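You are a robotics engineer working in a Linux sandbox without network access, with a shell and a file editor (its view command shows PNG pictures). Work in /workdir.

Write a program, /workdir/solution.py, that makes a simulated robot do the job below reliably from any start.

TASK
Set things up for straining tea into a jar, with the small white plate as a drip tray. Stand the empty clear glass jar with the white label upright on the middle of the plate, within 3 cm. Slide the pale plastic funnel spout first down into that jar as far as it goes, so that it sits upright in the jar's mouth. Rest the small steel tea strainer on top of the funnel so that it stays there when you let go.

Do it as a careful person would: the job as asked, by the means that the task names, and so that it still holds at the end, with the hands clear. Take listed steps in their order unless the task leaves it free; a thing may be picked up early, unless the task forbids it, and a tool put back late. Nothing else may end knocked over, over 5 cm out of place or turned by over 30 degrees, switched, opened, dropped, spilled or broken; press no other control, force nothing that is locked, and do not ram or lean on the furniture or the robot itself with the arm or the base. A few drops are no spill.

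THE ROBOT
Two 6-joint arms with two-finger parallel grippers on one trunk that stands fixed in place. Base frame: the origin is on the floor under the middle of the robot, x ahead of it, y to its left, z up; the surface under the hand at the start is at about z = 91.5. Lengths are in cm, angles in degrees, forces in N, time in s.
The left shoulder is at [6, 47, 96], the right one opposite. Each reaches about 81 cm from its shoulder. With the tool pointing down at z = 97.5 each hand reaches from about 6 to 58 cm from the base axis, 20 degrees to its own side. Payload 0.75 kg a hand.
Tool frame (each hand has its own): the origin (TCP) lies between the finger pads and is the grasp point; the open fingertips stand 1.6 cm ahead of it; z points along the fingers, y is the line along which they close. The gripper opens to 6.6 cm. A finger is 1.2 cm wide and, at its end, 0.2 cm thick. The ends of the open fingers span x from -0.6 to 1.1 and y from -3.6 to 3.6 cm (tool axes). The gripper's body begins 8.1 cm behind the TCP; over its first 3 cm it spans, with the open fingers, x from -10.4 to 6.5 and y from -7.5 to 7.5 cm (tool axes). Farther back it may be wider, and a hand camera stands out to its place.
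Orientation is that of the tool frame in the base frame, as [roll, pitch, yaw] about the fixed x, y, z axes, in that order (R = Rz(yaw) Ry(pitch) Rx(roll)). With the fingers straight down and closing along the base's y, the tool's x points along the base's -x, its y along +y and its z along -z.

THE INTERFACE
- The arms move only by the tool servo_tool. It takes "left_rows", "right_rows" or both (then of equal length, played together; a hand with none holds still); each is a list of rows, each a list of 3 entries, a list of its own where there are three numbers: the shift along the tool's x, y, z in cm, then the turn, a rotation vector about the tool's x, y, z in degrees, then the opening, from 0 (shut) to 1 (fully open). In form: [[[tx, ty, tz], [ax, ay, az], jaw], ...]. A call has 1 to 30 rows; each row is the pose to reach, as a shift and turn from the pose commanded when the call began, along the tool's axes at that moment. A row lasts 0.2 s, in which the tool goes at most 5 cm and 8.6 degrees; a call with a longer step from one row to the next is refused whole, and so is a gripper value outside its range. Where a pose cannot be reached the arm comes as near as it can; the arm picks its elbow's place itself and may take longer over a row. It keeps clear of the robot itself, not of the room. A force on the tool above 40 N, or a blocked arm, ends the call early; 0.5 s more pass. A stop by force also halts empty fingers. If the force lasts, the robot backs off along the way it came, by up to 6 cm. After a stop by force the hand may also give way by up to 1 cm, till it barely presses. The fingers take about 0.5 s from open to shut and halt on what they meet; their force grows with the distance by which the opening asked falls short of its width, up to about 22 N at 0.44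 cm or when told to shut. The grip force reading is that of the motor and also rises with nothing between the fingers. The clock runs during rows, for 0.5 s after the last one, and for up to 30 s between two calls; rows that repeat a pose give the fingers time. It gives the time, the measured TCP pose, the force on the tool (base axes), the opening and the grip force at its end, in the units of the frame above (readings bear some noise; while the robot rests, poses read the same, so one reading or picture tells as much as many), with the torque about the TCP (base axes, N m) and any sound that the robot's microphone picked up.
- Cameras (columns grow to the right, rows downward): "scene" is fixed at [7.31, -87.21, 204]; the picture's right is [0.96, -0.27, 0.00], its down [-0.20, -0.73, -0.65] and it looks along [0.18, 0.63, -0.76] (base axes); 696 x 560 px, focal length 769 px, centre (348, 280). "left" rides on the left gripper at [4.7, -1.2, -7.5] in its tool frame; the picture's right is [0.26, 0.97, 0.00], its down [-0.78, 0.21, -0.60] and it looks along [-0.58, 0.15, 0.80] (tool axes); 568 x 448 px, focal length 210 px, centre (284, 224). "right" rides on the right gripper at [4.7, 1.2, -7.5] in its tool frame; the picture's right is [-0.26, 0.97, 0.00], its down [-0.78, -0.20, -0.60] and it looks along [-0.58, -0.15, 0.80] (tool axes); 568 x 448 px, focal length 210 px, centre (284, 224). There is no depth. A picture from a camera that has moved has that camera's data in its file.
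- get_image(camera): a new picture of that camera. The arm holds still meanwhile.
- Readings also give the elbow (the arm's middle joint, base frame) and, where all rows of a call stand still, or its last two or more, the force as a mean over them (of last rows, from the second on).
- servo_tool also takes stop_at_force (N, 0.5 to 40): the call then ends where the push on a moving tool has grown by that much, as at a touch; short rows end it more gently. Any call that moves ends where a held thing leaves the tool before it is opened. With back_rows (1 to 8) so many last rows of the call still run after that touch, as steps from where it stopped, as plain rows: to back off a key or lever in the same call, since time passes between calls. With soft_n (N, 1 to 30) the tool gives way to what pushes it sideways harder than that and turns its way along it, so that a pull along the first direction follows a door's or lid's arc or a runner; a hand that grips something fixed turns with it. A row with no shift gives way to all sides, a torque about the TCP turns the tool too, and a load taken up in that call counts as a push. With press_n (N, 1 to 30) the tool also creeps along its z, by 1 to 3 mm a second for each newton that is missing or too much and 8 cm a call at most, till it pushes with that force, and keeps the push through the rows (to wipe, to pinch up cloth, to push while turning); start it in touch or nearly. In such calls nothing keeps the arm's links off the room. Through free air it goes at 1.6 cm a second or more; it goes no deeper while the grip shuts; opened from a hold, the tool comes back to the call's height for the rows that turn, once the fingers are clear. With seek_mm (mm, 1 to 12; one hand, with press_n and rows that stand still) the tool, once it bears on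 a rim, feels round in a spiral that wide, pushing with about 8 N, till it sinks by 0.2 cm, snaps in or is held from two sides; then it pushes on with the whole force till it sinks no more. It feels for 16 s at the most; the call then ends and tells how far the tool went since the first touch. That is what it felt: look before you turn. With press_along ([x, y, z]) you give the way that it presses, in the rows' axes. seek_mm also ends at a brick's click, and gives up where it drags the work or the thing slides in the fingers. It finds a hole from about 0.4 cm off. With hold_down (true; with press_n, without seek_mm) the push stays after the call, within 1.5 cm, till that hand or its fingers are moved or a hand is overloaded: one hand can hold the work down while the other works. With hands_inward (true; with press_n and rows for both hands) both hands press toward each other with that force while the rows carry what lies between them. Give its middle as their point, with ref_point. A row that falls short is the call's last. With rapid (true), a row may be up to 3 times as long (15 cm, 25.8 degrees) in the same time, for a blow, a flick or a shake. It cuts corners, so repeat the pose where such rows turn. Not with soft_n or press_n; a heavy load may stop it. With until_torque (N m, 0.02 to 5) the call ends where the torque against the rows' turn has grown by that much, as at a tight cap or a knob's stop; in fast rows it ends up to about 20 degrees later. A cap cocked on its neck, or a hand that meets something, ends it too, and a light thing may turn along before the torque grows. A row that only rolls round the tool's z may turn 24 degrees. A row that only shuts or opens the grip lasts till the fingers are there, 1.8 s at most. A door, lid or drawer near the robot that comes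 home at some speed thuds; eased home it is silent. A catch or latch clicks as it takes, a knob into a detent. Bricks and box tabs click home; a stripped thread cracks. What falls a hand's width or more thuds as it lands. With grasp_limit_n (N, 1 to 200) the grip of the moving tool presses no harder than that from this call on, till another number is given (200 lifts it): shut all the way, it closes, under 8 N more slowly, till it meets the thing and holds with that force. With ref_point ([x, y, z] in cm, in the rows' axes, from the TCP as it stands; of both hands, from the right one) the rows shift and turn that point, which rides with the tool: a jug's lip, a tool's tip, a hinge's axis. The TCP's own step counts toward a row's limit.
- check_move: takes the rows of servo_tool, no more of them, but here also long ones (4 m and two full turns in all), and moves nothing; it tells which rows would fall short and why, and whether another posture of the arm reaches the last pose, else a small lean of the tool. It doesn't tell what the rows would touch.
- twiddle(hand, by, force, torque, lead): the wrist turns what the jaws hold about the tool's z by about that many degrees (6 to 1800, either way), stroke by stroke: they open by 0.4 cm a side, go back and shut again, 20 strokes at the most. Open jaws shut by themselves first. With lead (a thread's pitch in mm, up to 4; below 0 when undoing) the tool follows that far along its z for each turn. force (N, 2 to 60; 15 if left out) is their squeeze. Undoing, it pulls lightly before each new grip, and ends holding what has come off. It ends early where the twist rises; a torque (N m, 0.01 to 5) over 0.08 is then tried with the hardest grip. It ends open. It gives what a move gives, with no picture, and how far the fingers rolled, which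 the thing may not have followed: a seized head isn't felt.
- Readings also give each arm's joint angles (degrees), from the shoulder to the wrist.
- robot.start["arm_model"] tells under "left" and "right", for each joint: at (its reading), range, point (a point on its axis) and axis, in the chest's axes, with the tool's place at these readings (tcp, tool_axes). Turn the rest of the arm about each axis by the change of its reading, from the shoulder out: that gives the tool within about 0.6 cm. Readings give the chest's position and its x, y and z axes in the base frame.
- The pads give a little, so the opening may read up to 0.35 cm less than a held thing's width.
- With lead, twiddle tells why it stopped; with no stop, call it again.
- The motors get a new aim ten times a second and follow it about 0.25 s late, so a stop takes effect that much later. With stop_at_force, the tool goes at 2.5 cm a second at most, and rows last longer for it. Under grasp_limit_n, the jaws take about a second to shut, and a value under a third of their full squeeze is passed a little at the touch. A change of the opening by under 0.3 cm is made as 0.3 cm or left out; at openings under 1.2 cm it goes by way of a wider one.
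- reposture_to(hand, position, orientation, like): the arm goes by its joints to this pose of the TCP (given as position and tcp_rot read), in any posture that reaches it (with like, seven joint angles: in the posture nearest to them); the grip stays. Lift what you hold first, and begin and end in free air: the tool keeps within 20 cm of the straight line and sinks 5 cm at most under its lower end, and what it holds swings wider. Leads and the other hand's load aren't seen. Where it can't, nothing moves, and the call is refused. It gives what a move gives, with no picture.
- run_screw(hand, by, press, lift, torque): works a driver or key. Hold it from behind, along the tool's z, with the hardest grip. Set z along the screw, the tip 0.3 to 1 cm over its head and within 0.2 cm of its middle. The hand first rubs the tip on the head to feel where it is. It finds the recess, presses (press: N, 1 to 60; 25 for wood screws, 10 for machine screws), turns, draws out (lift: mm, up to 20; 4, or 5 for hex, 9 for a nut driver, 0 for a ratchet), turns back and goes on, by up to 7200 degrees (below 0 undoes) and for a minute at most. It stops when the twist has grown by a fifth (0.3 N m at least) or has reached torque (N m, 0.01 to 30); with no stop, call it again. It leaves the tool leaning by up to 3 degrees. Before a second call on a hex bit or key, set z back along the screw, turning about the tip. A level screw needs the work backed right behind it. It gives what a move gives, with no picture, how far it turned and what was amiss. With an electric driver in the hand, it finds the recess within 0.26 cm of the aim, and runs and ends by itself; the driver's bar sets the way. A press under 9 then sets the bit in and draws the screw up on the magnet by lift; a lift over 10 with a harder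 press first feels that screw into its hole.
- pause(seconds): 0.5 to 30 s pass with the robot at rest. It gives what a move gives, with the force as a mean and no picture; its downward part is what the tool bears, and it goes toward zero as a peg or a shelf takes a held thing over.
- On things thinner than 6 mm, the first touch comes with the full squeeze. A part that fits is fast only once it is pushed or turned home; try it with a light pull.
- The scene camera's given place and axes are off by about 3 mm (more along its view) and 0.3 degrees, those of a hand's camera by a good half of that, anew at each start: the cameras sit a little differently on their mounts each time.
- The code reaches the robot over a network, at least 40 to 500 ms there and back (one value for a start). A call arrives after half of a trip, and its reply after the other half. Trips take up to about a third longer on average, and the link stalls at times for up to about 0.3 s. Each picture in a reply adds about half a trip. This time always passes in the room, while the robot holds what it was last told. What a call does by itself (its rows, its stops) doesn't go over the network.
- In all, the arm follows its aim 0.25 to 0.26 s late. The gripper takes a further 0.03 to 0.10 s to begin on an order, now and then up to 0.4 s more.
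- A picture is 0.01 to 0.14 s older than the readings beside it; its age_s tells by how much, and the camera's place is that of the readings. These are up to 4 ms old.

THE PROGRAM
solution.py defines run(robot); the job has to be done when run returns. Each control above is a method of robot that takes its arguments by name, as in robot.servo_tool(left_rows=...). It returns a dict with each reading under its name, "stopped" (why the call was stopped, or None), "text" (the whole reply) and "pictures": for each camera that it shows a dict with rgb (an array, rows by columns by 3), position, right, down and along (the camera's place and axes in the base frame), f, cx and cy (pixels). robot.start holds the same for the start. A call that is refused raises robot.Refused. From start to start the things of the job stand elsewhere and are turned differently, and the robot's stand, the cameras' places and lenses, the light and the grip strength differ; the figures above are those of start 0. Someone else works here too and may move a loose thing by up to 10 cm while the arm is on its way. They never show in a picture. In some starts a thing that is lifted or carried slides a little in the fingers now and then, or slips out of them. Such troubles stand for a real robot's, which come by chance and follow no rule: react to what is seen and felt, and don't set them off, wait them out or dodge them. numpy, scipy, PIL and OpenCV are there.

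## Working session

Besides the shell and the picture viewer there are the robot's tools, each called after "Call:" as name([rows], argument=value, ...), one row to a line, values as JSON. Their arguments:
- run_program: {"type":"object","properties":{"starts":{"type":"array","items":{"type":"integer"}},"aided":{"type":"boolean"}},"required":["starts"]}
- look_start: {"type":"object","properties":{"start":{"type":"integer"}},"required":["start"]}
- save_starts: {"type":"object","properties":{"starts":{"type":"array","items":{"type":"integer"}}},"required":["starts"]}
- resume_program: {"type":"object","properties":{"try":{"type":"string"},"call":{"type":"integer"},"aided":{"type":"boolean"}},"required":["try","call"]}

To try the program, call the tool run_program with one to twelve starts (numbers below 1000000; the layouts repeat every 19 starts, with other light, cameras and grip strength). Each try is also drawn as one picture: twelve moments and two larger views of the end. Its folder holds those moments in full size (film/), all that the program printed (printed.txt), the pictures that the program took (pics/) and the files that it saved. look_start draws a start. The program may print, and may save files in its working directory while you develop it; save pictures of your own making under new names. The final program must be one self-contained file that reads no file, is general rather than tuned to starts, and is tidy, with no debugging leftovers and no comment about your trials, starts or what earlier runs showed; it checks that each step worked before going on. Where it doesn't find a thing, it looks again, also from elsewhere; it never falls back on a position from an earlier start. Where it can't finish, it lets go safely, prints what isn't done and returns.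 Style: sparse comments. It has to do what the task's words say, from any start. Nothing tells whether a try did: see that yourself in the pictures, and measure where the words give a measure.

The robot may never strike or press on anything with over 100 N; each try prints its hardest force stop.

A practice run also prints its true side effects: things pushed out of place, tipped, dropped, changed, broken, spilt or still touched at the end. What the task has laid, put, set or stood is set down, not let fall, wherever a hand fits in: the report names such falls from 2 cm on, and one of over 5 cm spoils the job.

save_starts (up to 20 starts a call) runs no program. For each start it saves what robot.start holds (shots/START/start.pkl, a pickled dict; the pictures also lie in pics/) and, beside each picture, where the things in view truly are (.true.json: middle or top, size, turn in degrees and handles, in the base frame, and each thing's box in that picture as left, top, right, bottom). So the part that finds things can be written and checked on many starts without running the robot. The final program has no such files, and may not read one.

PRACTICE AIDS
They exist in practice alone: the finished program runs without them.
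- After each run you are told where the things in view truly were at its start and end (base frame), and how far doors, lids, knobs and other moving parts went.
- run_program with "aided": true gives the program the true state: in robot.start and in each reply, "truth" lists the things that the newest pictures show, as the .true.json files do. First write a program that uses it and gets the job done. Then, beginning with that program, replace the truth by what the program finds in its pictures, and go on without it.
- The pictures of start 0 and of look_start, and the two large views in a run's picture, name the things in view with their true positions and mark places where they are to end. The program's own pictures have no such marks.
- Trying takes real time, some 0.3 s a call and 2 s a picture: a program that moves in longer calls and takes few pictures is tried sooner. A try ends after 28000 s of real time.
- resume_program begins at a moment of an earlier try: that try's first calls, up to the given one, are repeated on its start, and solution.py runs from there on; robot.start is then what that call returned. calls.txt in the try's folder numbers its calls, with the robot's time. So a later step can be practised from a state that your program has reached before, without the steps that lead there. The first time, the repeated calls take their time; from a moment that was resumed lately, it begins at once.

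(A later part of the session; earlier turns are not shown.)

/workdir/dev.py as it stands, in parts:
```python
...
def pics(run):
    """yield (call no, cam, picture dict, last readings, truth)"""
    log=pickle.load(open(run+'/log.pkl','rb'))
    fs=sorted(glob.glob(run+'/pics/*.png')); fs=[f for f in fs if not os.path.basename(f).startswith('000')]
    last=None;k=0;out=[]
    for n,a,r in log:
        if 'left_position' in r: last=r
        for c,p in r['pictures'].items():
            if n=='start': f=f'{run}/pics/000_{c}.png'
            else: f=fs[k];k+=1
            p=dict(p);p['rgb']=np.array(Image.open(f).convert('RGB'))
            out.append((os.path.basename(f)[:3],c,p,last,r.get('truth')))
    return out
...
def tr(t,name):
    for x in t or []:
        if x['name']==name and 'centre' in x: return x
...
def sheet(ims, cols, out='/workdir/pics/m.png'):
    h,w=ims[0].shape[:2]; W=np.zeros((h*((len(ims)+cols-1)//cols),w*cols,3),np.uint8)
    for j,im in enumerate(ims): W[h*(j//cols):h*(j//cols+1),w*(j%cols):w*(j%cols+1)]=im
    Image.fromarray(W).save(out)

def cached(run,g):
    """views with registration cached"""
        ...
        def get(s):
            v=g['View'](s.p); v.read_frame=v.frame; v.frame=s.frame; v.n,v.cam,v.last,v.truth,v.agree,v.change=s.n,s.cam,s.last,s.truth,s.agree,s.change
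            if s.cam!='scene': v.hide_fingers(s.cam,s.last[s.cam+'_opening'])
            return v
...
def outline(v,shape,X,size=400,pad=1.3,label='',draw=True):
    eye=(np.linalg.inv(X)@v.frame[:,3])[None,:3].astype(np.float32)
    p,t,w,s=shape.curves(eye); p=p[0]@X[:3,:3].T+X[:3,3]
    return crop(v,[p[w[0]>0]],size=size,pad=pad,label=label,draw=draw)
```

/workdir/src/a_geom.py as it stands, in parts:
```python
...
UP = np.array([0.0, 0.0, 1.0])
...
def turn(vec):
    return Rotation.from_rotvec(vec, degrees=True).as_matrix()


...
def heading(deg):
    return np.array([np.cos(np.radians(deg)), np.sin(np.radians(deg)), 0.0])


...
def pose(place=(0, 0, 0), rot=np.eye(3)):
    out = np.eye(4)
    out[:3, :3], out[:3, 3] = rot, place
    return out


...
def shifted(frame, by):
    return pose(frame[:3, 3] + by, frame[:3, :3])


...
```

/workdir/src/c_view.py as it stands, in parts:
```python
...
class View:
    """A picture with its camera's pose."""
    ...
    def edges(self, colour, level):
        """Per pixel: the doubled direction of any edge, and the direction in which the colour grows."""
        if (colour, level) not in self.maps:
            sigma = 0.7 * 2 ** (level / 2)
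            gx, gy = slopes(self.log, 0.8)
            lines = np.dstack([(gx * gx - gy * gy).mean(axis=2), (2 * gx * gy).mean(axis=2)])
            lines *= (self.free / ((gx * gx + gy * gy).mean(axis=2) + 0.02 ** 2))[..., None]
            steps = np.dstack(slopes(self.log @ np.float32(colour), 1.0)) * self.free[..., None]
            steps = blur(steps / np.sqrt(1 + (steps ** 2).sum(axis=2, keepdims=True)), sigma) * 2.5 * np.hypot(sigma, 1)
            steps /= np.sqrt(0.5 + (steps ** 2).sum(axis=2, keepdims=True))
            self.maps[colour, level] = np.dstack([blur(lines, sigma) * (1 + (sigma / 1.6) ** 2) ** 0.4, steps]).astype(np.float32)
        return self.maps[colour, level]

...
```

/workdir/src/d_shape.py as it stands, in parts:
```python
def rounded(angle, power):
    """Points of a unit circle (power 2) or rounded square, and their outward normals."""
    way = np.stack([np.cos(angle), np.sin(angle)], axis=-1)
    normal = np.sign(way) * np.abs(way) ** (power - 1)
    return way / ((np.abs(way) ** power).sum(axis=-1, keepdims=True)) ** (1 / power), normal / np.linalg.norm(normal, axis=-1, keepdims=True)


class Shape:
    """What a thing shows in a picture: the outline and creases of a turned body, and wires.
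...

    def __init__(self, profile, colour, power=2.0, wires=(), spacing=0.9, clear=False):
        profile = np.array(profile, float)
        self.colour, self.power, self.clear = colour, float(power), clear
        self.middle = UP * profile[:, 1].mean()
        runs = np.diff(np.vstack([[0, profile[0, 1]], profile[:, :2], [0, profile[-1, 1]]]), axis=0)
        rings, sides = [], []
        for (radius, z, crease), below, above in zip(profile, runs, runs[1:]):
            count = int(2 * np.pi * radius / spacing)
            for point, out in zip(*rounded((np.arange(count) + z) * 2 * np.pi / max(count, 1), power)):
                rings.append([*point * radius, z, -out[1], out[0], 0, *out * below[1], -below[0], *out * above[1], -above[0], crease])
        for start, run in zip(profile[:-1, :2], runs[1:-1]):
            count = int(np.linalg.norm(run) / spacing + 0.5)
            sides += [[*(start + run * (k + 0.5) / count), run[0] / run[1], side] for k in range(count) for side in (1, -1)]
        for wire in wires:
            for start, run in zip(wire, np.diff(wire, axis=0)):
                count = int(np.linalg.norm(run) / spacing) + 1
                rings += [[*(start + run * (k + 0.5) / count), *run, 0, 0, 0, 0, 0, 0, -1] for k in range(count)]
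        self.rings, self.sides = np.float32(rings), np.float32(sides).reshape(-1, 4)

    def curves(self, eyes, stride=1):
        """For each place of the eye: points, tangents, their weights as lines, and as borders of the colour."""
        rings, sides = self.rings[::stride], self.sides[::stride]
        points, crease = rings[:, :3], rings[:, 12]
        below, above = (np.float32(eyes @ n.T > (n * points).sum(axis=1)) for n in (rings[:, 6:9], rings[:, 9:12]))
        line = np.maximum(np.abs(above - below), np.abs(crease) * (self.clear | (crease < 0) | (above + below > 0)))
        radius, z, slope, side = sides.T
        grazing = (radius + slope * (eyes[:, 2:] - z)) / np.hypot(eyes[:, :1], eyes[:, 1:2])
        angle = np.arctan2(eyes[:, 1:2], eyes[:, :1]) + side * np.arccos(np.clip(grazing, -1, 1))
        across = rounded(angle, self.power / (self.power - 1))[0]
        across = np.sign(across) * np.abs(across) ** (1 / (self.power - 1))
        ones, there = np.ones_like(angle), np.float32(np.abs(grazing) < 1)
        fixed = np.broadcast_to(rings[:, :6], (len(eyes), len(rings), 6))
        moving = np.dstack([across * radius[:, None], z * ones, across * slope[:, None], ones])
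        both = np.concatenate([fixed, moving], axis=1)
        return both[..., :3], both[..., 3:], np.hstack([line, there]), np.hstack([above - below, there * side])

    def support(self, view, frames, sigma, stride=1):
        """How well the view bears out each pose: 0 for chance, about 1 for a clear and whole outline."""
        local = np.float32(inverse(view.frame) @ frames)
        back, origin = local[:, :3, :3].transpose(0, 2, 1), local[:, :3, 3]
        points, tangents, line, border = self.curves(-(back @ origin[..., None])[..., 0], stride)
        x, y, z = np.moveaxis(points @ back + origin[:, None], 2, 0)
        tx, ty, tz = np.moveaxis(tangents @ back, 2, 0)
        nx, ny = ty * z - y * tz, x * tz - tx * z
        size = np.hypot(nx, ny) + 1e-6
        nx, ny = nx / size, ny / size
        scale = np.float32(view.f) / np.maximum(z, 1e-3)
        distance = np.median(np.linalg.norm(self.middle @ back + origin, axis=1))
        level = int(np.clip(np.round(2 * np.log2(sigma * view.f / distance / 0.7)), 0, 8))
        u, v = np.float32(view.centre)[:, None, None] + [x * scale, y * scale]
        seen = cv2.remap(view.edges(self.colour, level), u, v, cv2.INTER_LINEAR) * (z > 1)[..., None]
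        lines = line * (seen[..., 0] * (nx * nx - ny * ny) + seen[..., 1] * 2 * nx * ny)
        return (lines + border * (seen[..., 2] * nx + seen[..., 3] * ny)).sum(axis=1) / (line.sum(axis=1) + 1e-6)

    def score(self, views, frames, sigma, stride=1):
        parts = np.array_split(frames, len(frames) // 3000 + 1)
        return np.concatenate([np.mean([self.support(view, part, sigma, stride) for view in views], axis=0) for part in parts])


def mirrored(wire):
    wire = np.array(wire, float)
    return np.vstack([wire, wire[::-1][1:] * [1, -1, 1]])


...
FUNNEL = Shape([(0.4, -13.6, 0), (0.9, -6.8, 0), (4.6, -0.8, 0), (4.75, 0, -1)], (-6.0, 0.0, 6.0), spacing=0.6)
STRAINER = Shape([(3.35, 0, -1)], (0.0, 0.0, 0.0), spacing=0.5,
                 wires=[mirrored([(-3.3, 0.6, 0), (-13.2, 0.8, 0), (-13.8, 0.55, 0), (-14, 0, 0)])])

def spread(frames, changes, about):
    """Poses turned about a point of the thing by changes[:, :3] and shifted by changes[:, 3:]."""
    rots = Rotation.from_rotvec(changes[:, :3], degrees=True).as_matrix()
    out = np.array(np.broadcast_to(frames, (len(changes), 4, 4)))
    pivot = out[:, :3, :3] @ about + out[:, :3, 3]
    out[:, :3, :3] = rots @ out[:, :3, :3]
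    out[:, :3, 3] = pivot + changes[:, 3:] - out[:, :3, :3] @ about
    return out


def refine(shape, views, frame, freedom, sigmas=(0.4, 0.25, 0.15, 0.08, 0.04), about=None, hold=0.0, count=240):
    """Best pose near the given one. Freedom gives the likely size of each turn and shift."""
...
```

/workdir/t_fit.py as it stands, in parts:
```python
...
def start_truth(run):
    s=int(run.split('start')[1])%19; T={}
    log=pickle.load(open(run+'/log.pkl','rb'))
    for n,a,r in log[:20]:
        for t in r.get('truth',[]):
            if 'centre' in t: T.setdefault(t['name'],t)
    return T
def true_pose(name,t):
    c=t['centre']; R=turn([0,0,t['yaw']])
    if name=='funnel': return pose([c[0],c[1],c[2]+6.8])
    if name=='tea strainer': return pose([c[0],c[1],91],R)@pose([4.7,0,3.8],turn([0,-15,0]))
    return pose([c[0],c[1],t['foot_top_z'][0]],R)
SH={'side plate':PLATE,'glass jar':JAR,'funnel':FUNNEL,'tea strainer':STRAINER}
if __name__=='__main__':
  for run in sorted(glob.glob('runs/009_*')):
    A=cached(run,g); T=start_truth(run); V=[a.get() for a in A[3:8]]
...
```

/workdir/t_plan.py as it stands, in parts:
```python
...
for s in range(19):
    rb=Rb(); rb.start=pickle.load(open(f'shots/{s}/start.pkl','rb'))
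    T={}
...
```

View /workdir/pics/m.png

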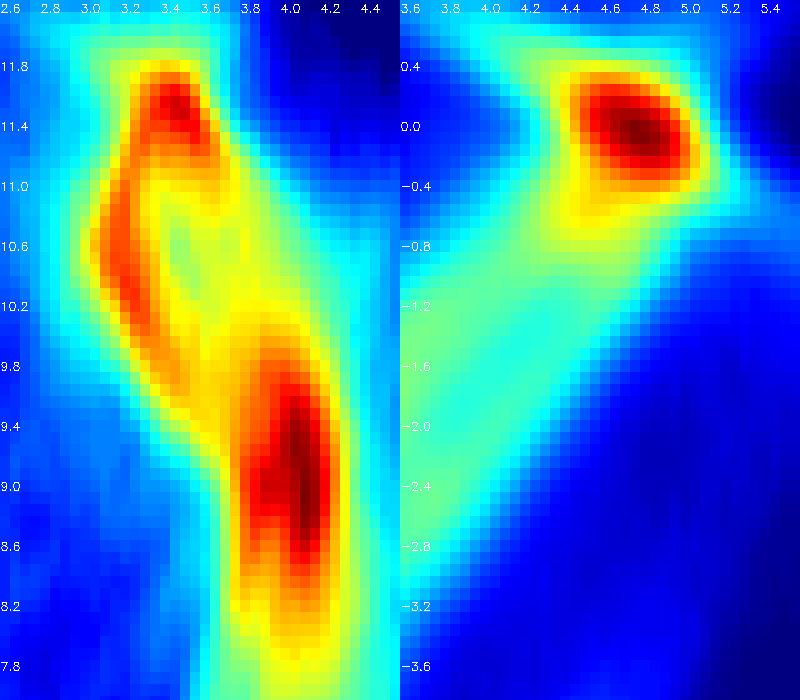

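```bash
cd /workdir && python3 - <<'E'
s=open('src/d_shape.py').read()
i=s.index('PLATE = '); j=s.index('def spread')
s=s[:i]+'''PLATE = Shape([(9.95, 2.05, -1)], (0.5, 0.5, 0.5), spacing=0.7)
JAR = Shape([(3.9, 0, 0.2), (4.15, 0.45, 0), (4.1, 8.9, 0.5), (3.7, 10.1, 0), (3.45, 11.45, 0.7)], (-7.0, 10.0, -7.0), power=3.3, clear=True,
            wires=[np.c_[3.17 * rounded(np.linspace(0, 2 * np.pi, 17), 3.3)[0], np.full(17, 10.6)]], spacing=1.0)
FUNNEL = Shape([(0.35, -13.6, 0), (0.85, -7, 0), (4.7, -0.75, 0), (4.78, 0, -1)], (-6.0, 0.0, 6.0), spacing=0.6)
STRAINER = Shape([(3.35, 0, -1)], (0.0, 0.0, 0.0), spacing=0.5,
                 wires=[mirrored([(-3.2, 0.95, -0.1), (-5, 0.62, -0.1), (-13.4, 0.8, -0.1), (-14, 0.55, -0.1), (-14.1, 0, -0.1)]),
                        mirrored([(3.25, 0.8, -0.1), (4.5, 0.6, -0.1), (4.75, 0, -0.1)])])


'''+s[j:]
s+='''

def scatter(rest, middle, reach, headings, step=1.2):
    """The resting pose all over the counter within reach of a place, turned to each heading."""
    places = np.mgrid[22:62:step, -42:48:step].reshape(2, -1).T
    places = places[np.linalg.norm(places - middle[:2], axis=1) < reach]
    frames = np.tile([pose(rot=turn(UP * angle)) @ rest for angle in headings], (len(places), 1, 1, 1))
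    frames[:, :, :2, 3] += places[:, None]
    return frames.reshape(-1, 4, 4)


def peaks(shape, views, frames, freedom, count=5):
    """The few most likely poses near any of the given ones, with their scores, best first."""
    rng = np.random.default_rng(0)
    frames = frames[np.argsort(-shape.score(views, frames, 0.6, 3))[:400]]
    tries = spread(np.repeat(frames, 12, axis=0), rng.normal(size=(12 * len(frames), 6)) * freedom, shape.middle)
    frames, found = tries[np.argsort(-shape.score(views, tries, 0.25, 2))], []
    while len(frames) and len(found) < count:
        found.append(refine(shape, views, frames[0], freedom, sigmas=(0.25, 0.12, 0.05), count=150))
        frames = frames[shape.gap(frames, frames[0]) > 2]
    return sorted(found, key=lambda one: -one[1])
'''
s=s.replace('''    def curves(self''','''    def gap(self, frames, other):
        """How far the thing's two ends lie apart between poses."""
        return np.linalg.norm((frames - other)[..., :3, :] @ self.ends.T, axis=-2).max(axis=-1)

    def curves(self''')
s=s.replace('''        self.rings, self.sides = np''','''        self.ends = np.array([[0, 0, profile[0, 1], 1], [-length, 0, profile[-1, 1], 1]])
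        self.rings, self.sides = np''')
s=s.replace("spacing=0.9, clear=False):","spacing=0.9, clear=False, length=0):").replace("(0.0, 0.0, 0.0), spacing=0.5,","(0.0, 0.0, 0.0), spacing=0.5, length=14,")
open('src/d_shape.py','w').write(s)
s=open('t_fit.py').read()
s=s.replace("pose([4.7,0,3.8],turn([0,-15,0]))","pose([4.7,0,3.7],turn([0,-14.5,0]))")
open('t_fit.py','w').write(s)
E
cat > t_find.py <<'E'
from t_fit import *
REST={'side plate':(pose(UP*91),[0]),'glass jar':(pose(UP*91),[0,30,60]),'funnel':(pose(UP*105.8),[0]),'tea strainer':(pose(UP*94.7,turn([0,-14.5,0])),range(0,360,10))}
def report(n,V,t,near=None):
    sh=SH[n]; X=true_pose(n,t); t0=time.time()
    F=scatter(REST[n][0],X[:3,3],99 if near is None else near,REST[n][1])
    P=peaks(sh,V,F,[0,0,5 if n=='tea strainer' else 12,.5,.5,0])
    ok=[(s,Y) for Y,s in P if sh.gap(Y,X)<2.2]; bad=[s for Y,s in P if sh.gap(Y,X)>=2.2 and (not ok or sh.gap(Y,ok[0][1])>2)]
    return f"{ok[0][0] if ok else 0:.2f}/{max(bad+[0]):.2f}"+('!' if not ok or max(bad+[0])>ok[0][0] else ' ')
if __name__=='__main__':
  if sys.argv[1]=='survey':
    for run in sorted(glob.glob('runs/009_*')):
        A=cached(run,g); T=start_truth(run); V=[a.get() for a in A[3:8]]; t0=time.time()
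        print(run[-1],*[report(n,V,T[n]) for n in SH],'| scene',*[report(n,V[:1],T[n]) for n in SH],round(time.time()-t0),flush=True)
  else:
    for s in range(19):
        st=pickle.load(open(f'shots/{s}/start.pkl','rb')); T={}
        for t in json.load(open(f'shots/{s}/pics/000_scene.true.json'))['things']:
            if 'centre' in t: T[t['name']]=t
        V=[View(st['pictures']['scene'])]
        print(s,*[report(n,V,T[n]) if n in T else '-' for n in SH],flush=True)
E
export OMP_NUM_THREADS=1 OPENBLAS_NUM_THREADS=1; python3 t_find.py shots > /tmp/a.txt & python3 t_find.py survey; wait; cat /tmp/a.txt
```

```text
1 0.80/0.20  0.37/0.22  0.55/0.19  0.00/0.25! | scene 0.86/0.46  0.00/0.60! 1.07/0.51  0.00/0.47! 13
2 0.78/0.31  0.40/0.18  0.55/0.14  0.00/0.25! | scene 1.26/0.62  0.82/0.44  1.48/0.48  0.74/0.55  12
3 0.96/0.00  0.35/0.24  0.60/0.22  0.37/0.28  | scene 1.25/0.50  0.60/0.43  1.24/0.54  0.00/0.54! 12
4 0.94/0.27  0.41/0.24  0.54/0.21  0.00/0.29! | scene 1.29/0.51  0.64/0.50  1.11/0.57  0.00/0.49! 11
5 1.01/0.17  0.37/0.24  0.59/0.22  0.00/0.26! | scene 1.19/0.52  0.62/0.45  1.20/0.49  0.00/0.51! 11
6 0.83/0.16  0.35/0.22  0.67/0.17  0.00/0.29! | scene 0.74/0.42  0.00/0.50! 1.07/0.45  0.00/0.48! 10
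7 0.99/0.00  0.41/0.23  0.58/0.20  0.00/0.27! | scene 1.10/0.50  0.76/0.45  1.21/0.53  0.00/0.49! 9
8 0.90/0.29  0.40/0.20  0.56/0.25  0.00/0.28! | scene 1.25/0.47  0.76/0.53  1.16/0.54  0.00/0.52! 8
9 0.97/0.28  0.38/0.19  0.70/0.14  0.00/0.31! | scene 1.42/0.65  0.92/0.55  1.31/0.52  0.75/0.56  9
0 0.96/0.47  0.61/0.56  0.94/0.69  0.64/0.49 
1 0.87/0.44  0.00/0.48! 1.07/0.49  0.00/0.47!
2 1.11/0.61  0.83/0.50  0.85/0.54  0.75/0.57 
3 1.26/0.51  0.59/0.46  1.01/0.52  0.00/0.54!
4 1.30/0.51  0.63/0.48  1.11/0.55  0.00/0.48!
5 1.20/0.52  0.65/0.48  1.19/0.51  0.00/0.51!
6 0.73/0.43  0.00/0.52! 1.08/0.49  0.00/0.47!
7 1.11/0.50  0.76/0.51  1.10/0.53  0.00/0.49!
8 1.24/0.48  0.75/0.47  1.15/0.53  0.00/0.52!
9 1.44/0.70  0.92/0.60  1.21/0.56  0.75/0.56 
10 1.01/0.51  0.62/0.45  1.14/0.44  0.00/0.50!
11 1.02/0.66  0.98/0.55  1.11/0.49  0.71/0.54 
12 1.48/0.56  0.76/0.59  1.22/0.69  0.00/0.60!
13 1.04/0.52  0.00/0.68! 1.02/0.44  0.00/0.51!
14 1.42/0.57  0.67/0.38  1.48/0.45  0.00/0.57!
15 0.46/0.53! 0.00/0.50! 0.90/0.42  0.73/0.47 
16 0.88/0.40  0.00/0.61! 1.08/0.48  0.64/0.50 
17 1.20/0.52  0.52/0.50  1.13/0.52  0.00/0.52!
18 1.25/0.51  0.87/0.58  1.44/0.65  0.75/0.55 
```

```bash
cd /workdir && python3 - <<'E'
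s=open('src/d_shape.py').read()
s=s.replace('''        return (lines + border * (seen[..., 2] * nx + seen[..., 3] * ny)).sum(axis=1) / (line.sum(axis=1) + 1e-6)
''','''        borders = border * (seen[..., 2] * nx + seen[..., 3] * ny)
        return (lines + borders - self.chance * line * seen[..., 4]).sum(axis=1) / (line.sum(axis=1) + 1e-6)
''')
s=s.replace("def __init__(self, profile, colour, power","def __init__(self, profile, colour, chance, power").replace("self.colour, self.power, self.clear = colour, float(power), clear","self.colour, self.chance, self.power, self.clear = colour, chance, float(power), clear")
s=s.replace("(0.5, 0.5, 0.5), spacing","(0.5, 0.5, 0.5), 0.45, spacing").replace("(-7.0, 10.0, -7.0), power","(-7.0, 10.0, -7.0), 0.35, power").replace("(-6.0, 0.0, 6.0), spacing","(-6.0, 0.0, 6.0), 0.45, spacing").replace("(0.0, 0.0, 0.0), spacing","(0.0, 0.0, 0.0), 0.3, spacing")
s=s.replace("np.mean([self.support(view, part, sigma, stride) for view in views], axis=0)","sum(self.support(view, part, sigma, stride) for view in views)")
i=s.index('def scatter')
s=s[:i]+'''def scatter(rest, middle, reach, headings, step=0.7):
    """The resting pose all over the counter within reach of a place, turned to each heading."""
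    places = np.mgrid[22:62:step, -42:48:step].reshape(2, -1).T
    places = places[np.linalg.norm(places - middle[:2], axis=1) < reach]
    frames = np.tile([pose(rot=turn(UP * angle)) @ rest for angle in headings], (len(places), 1, 1, 1))
    frames[:, :, :2, 3] += places[:, None]
    return frames.reshape(-1, 4, 4)


def peaks(shape, views, frames, freedom, count=5):
    """The few most likely poses near any of the given ones, with their scores, best first."""
    rng = np.random.default_rng(0)
    frames = np.repeat(frames[np.argsort(-(shape.core or shape).score(views, frames, 0.3, 3))[:300]], 16, axis=0)
    changes = rng.normal(size=(len(frames), 6)) * freedom
    if shape.core:
        frames, changes = np.tile(frames, (4, 1, 1)), np.tile(changes, (4, 1))
        changes[:, 2] = rng.uniform(-25, 25, len(frames))
    tries = spread(frames, changes, shape.middle)
    frames, found = tries[np.argsort(-shape.score(views, tries, 0.2, 2))], []
    while len(frames) and len(found) < count:
        found.append(refine(shape, views, frames[0], freedom, sigmas=(0.2, 0.1, 0.05), count=150))
        frames = frames[shape.gap(frames, frames[0]) > 2]
    return sorted(found, key=lambda one: -one[1])
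'''
s=s.replace("clear=False, length=0):","clear=False, length=0, core=None):").replace("        self.middle = UP","        self.core = core\n        self.middle = UP")
s=s.replace("spacing=0.5, length=14,","spacing=0.5, length=14, core=Shape([(3.35, 0, -1)], (0.0, 0.0, 0.0), 0.3, spacing=0.3),")
open('src/d_shape.py','w').write(s)
s=open('src/c_view.py').read()
s=s.replace("** 0.4, steps])","** 0.4, steps, self.free])")
open('src/c_view.py','w').write(s)
s=open('t_find.py').read()
s=s.replace("range(0,360,10)","range(0,360,45)").replace("5 if n=='tea strainer' else 12,.5,.5","4 if n=='tea strainer' else 12,.35,.35").replace("max(bad+[0]):.2f","max(bad+[-1]):.2f").replace("max(bad+[0])>","max(bad+[-1])>")
open('t_find.py','w').write(s)
E
export OMP_NUM_THREADS=1 OPENBLAS_NUM_THREADS=1; python3 t_find.py shots > /tmp/a.txt & python3 t_find.py survey; wait; cat /tmp/a.txt
```

```text
1 2.50/0.26  0.71/0.12  1.66/0.06  0.77/0.36  | scene 0.41/-0.01  0.35/0.25  0.60/0.09  0.21/0.13  10
2 2.35/0.06  1.05/0.14  1.67/0.08  0.85/0.18  | scene 0.80/0.17  0.47/0.09  1.03/0.03  0.43/0.20  13
3 3.25/0.06  0.72/0.06  1.90/0.00  1.07/0.38  | scene 0.79/0.07  0.25/0.08  0.82/0.08  0.31/0.24  14
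4 3.24/0.32  1.03/0.06  1.62/0.14  0.77/0.24  | scene 0.85/0.06  0.28/0.15  0.67/0.11  0.30/0.19  12
5 3.44/-0.00  0.78/0.05  1.80/0.14  0.68/0.29  | scene 0.74/0.06  0.24/0.10  0.75/0.05  0.00/0.20! 11
6 2.58/0.04  0.85/0.33  2.07/0.00  1.29/0.28  | scene 0.30/0.04  0.00/0.19! 0.62/0.04  0.30/0.14  10
7 3.21/0.07  0.98/0.10  1.80/0.15  0.95/0.39  | scene 0.65/0.08  0.39/0.17  0.74/0.08  0.21/0.14  13
8 3.04/0.02  1.04/0.09  1.69/0.04  0.64/0.40  | scene 0.79/0.04  0.41/0.12  0.71/0.08  0.29/0.14  13
9 3.24/0.02  0.96/0.16  2.21/0.05  1.15/0.32  | scene 0.97/0.20  0.57/0.20  0.86/0.08  0.45/0.26  13
0 0.51/0.05  0.00/0.20! 0.52/0.14  0.34/0.17 
1 0.41/0.03  0.36/0.26  0.61/0.15  0.16/0.14 
2 0.67/0.19  0.48/0.10  0.41/0.09  0.45/0.27 
3 0.80/0.13  0.24/0.11  0.56/0.16  0.34/0.24 
4 0.85/0.06  0.27/0.13  0.67/0.11  0.32/0.14 
5 0.75/0.10  0.30/0.13  0.74/0.05  0.00/0.21!
6 0.30/0.07  0.00/0.19! 0.62/0.05  0.28/0.14 
7 0.66/0.15  0.41/0.17  0.64/0.08  0.19/0.13 
8 0.79/0.03  0.41/0.12  0.72/0.07  0.27/0.22 
9 0.99/0.25  0.57/0.25  0.75/0.07  0.45/0.26 
10 0.57/0.06  0.26/0.14  0.69/-0.01  0.00/0.20!
11 0.57/0.20  0.64/0.20  0.65/0.05  0.41/0.24 
12 1.03/0.11  0.41/0.25  0.76/0.09  0.34/0.25 
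13 0.59/0.06  0.00/0.35! 0.58/0.06  0.34/0.16 
14 0.96/0.12  0.32/0.11  1.03/-0.01  0.23/0.27!
15 0.00/0.11! 0.00/0.21! 0.45/0.05  0.43/0.13 
16 0.44/-0.05  0.00/0.26! 0.63/0.04  0.34/0.18 
17 0.75/0.07  0.19/0.15  0.68/0.08  0.22/0.14 
18 0.79/0.07  0.51/0.27  0.99/0.21  0.45/0.25 
```

```bash
cd /workdir && cat > t_track.py <<'E'
from t_fit import *
rng=np.random.default_rng(1)
for name,cam in (('glass jar','left'),('funnel','right'),('tea strainer','left')):
  sh=SH[name]; print(name)
  for run in sorted(glob.glob('runs/009_*')):
    A=cached(run,g); o=[]
    for a in A[8:]:
        t=tr(a.truth,name)
        if a.cam!=cam or t is None or t['tilt']>1 or a.last[cam+'_opening']<2.5: continue
        if abs(t['foot_top_z'][0]-(92.2 if name=='funnel' else 91))>.15: continue
        tcp=np.array(a.last[cam+'_position'])
        if np.linalg.norm(tcp-t['centre'])>(19 if name!='tea strainer' else 14): continue
        v=a.get(); X=true_pose(name,t); fr=[0,0,6 if name=='glass jar' else 2,.5,.5,.15]
        Y,s=refine(sh,[v],X,fr,count=120,hold=.003)
        bad=[]
        for k in range(5):
            Z,sb=refine(sh,[v],shifted(Y,heading(rng.uniform(0,360))*rng.uniform(2.5,6)),fr,count=120,hold=.003)
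            if sh.gap(Z,Y)>1: bad.append(sb)
        o.append(f"[{a.agree}] {(Y-X)[:3,3]} {s:.2f}/{max(bad+[-1]):.2f}")
    print(' ',run[-1],*o[-3:])
E
OMP_NUM_THREADS=1 python3 t_track.py
```

```text
glass jar
  1 [49] [-0.    0.9   0.16] 0.40/0.01 [42] [ 0.59  0.48 -0.04] 0.25/0.14 [34] [0.7  0.31 0.13] 0.16/0.17
  2 [157] [ 0.52 -0.86  0.23] 0.58/-0.06 [69] [ 0.53 -0.87  0.32] 0.46/-0.03
  3 [57] [-0.38 -0.03  0.11] 0.44/0.02 [53] [-0.31 -0.04  0.03] 0.40/-0.06
  4 [98] [ 0.03 -0.39  0.16] 0.65/-1.00 [39] [ 0.08 -0.57 -0.13] 0.35/0.01
  5 [94] [-0.08  0.11  0.19] 0.58/0.03 [42] [ 0.03  0.07 -0.09] 0.47/-0.05
  6 [36] [ 0.12 -0.55  0.02] 0.17/0.11 [26] [ 0.42 -0.58 -0.05] 0.11/0.13
  7 [48] [-0.19 -0.3  -0.  ] 0.57/0.04 [36] [-0.12 -0.31  0.01] 0.40/0.03
  8 [108] [ 0.04 -0.31  0.  ] 0.49/0.04 [57] [ 0.09 -0.29  0.02] 0.37/0.01
  9 [29] [ 0.26 -0.06  0.2 ] 0.37/-0.04 [74] [0.15 0.11 0.11] 0.59/-0.01 [51] [0.15 0.12 0.23] 0.41/-0.00
funnel
  1 [68] [0.1  0.47 0.22] 0.55/-0.16 [43] [0.09 0.49 0.22] 0.62/0.03
  2 [38] [ 0.68 -1.72  0.3 ] 0.49/-0.08 [28] [ 0.82 -1.27  0.27] 0.60/0.03
  3 [76] [-0.44  0.1  -0.14] 0.60/-0.09 [37] [-0.62  0.48 -0.28] 0.58/-0.12
  4 [84] [ 0.02 -0.09 -0.09] 0.62/-0.12 [38] [ 0.04 -0.32 -0.  ] 0.51/-0.05
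  5 [55] [-0.11  0.11  0.04] 0.63/-0.14 [35] [-0.22  0.1   0.03] 0.50/-0.03
  6 [36] [-0.32 -0.12 -0.  ] 0.59/-1.00 [11] [-0.16  0.53  0.02] 0.55/-0.13
  7 [85] [-0.08 -0.03 -0.05] 0.61/-0.14 [37] [-0.01  0.08 -0.  ] 0.56/-0.03
  8 [72] [-0.06 -0.39  0.16] 0.54/-0.12 [38] [-0.1   0.3  -0.01] 0.49/-0.07
  9 [41] [0.15 0.03 0.1 ] 0.60/-0.21 [27] [-0.03 -0.03  0.15] 0.54/-0.07
tea strainer
  1 [42] [-0.12  1.33  0.15] 0.29/-0.01 [34] [ 0.15  0.72 -0.22] 0.37/0.06
  2 [94] [ 0.39 -0.58 -0.02] 0.50/-0.05 [29] [ 0.31 -0.55  0.01] 0.56/0.00
  3 [46] [-0.28 -0.34  0.21] 0.41/-0.00
  4 [87] [ 0.01 -0.69  0.07] 0.48/-0.06
  5 [77] [0.17 0.67 0.12] 0.44/0.02 [36] [ 0.09  0.41 -0.07] 0.47/0.18
  6 [73] [ 0.03 -0.01  0.05] 0.36/-0.04 [41] [-0.09 -0.55 -0.24] 0.41/0.37
  7 [48] [-0.18  0.03  0.07] 0.56/0.01
  8 [59] [0.03 0.24 0.11] 0.43/-0.05 [23] [ 0.18 -0.07 -0.26] 0.50/0.07
  9 [62] [0.31 0.61 0.08] 0.40/0.01 [40] [ 0.23  0.49 -0.1 ] 0.46/-0.09
```

```bash
cd /workdir
cat > t_basket.py <<'E'
from t_fit import *
ims=[]
sh=Shape([(1.5,-3.5,0),(2.7,-2.2,0),(3.35,0,-1)],(0.,0.,0.),.3,spacing=.5,length=14,wires=[mirrored([(-3.2, 0.95, -0.1), (-5, 0.62, -0.1), (-13.4, 0.8, -0.1), (-14, 0.55, -0.1), (-14.1, 0, -0.1)]),mirrored([(3.25, 0.8, -0.1), (4.5, 0.6, -0.1), (4.75, 0, -0.1)])])
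for s in (3,4,8,9):
    A=cached(f'runs/009_start{s}',g)
    k=[i for i,a in enumerate(A) if a.cam=='right' and tr(a.truth,'tea strainer') and tr(a.truth,'tea strainer')['centre'][2]>109][0]
    V=[a.get() for a in A[k-1:k+2]]; t=tr(V[1].truth,'tea strainer')
    X=pose(t['centre'],turn([0,0,t['yaw']]))@pose([4.6,0,.2])
    X,sc=refine(STRAINER,V,X,[4,4,3,.7,.7,.7],count=500)
    print(s,t['centre'],t['tilt'],X[:3,3],X[:3,2],[(v.agree,round(float(STRAINER.support(v,X[None],.1)[0]),2)) for v in V])
    ims+=[outline(V[0],sh,X,320,pad=.8),outline(V[1],sh,X,320,draw=False,pad=1.1),outline(V[1],sh,X,320,pad=1.1),outline(V[2],sh,X,320)]
sheet(ims,4)
E
python3 t_basket.py
```

```text
3 [38.1, 7.5, 110.8] 15 [ 41.06   3.85 110.9 ] [ 0.02 -0.01  1.  ] [(76, 0.31), (127, 0.17), (999, -0.16)]
4 [28.3, 9.3, 111.8] 18 [ 31.34   5.28 111.66] [0.09 0.04 0.99] [(97, 0.31), (114, 0.09), (999, -0.12)]
8 [32.0, 2.5, 110.8] 17 [ 33.03  -2.23 110.83] [-0.08 -0.06  0.99] [(44, 0.28), (128, 0.08), (999, -0.07)]
9 [39.6, 4.8, 110.7] 17 [ 40.49   0.11 110.73] [-0.08 -0.04  1.  ] [(44, 0.28), (89, 0.17), (999, -0.12)]
```

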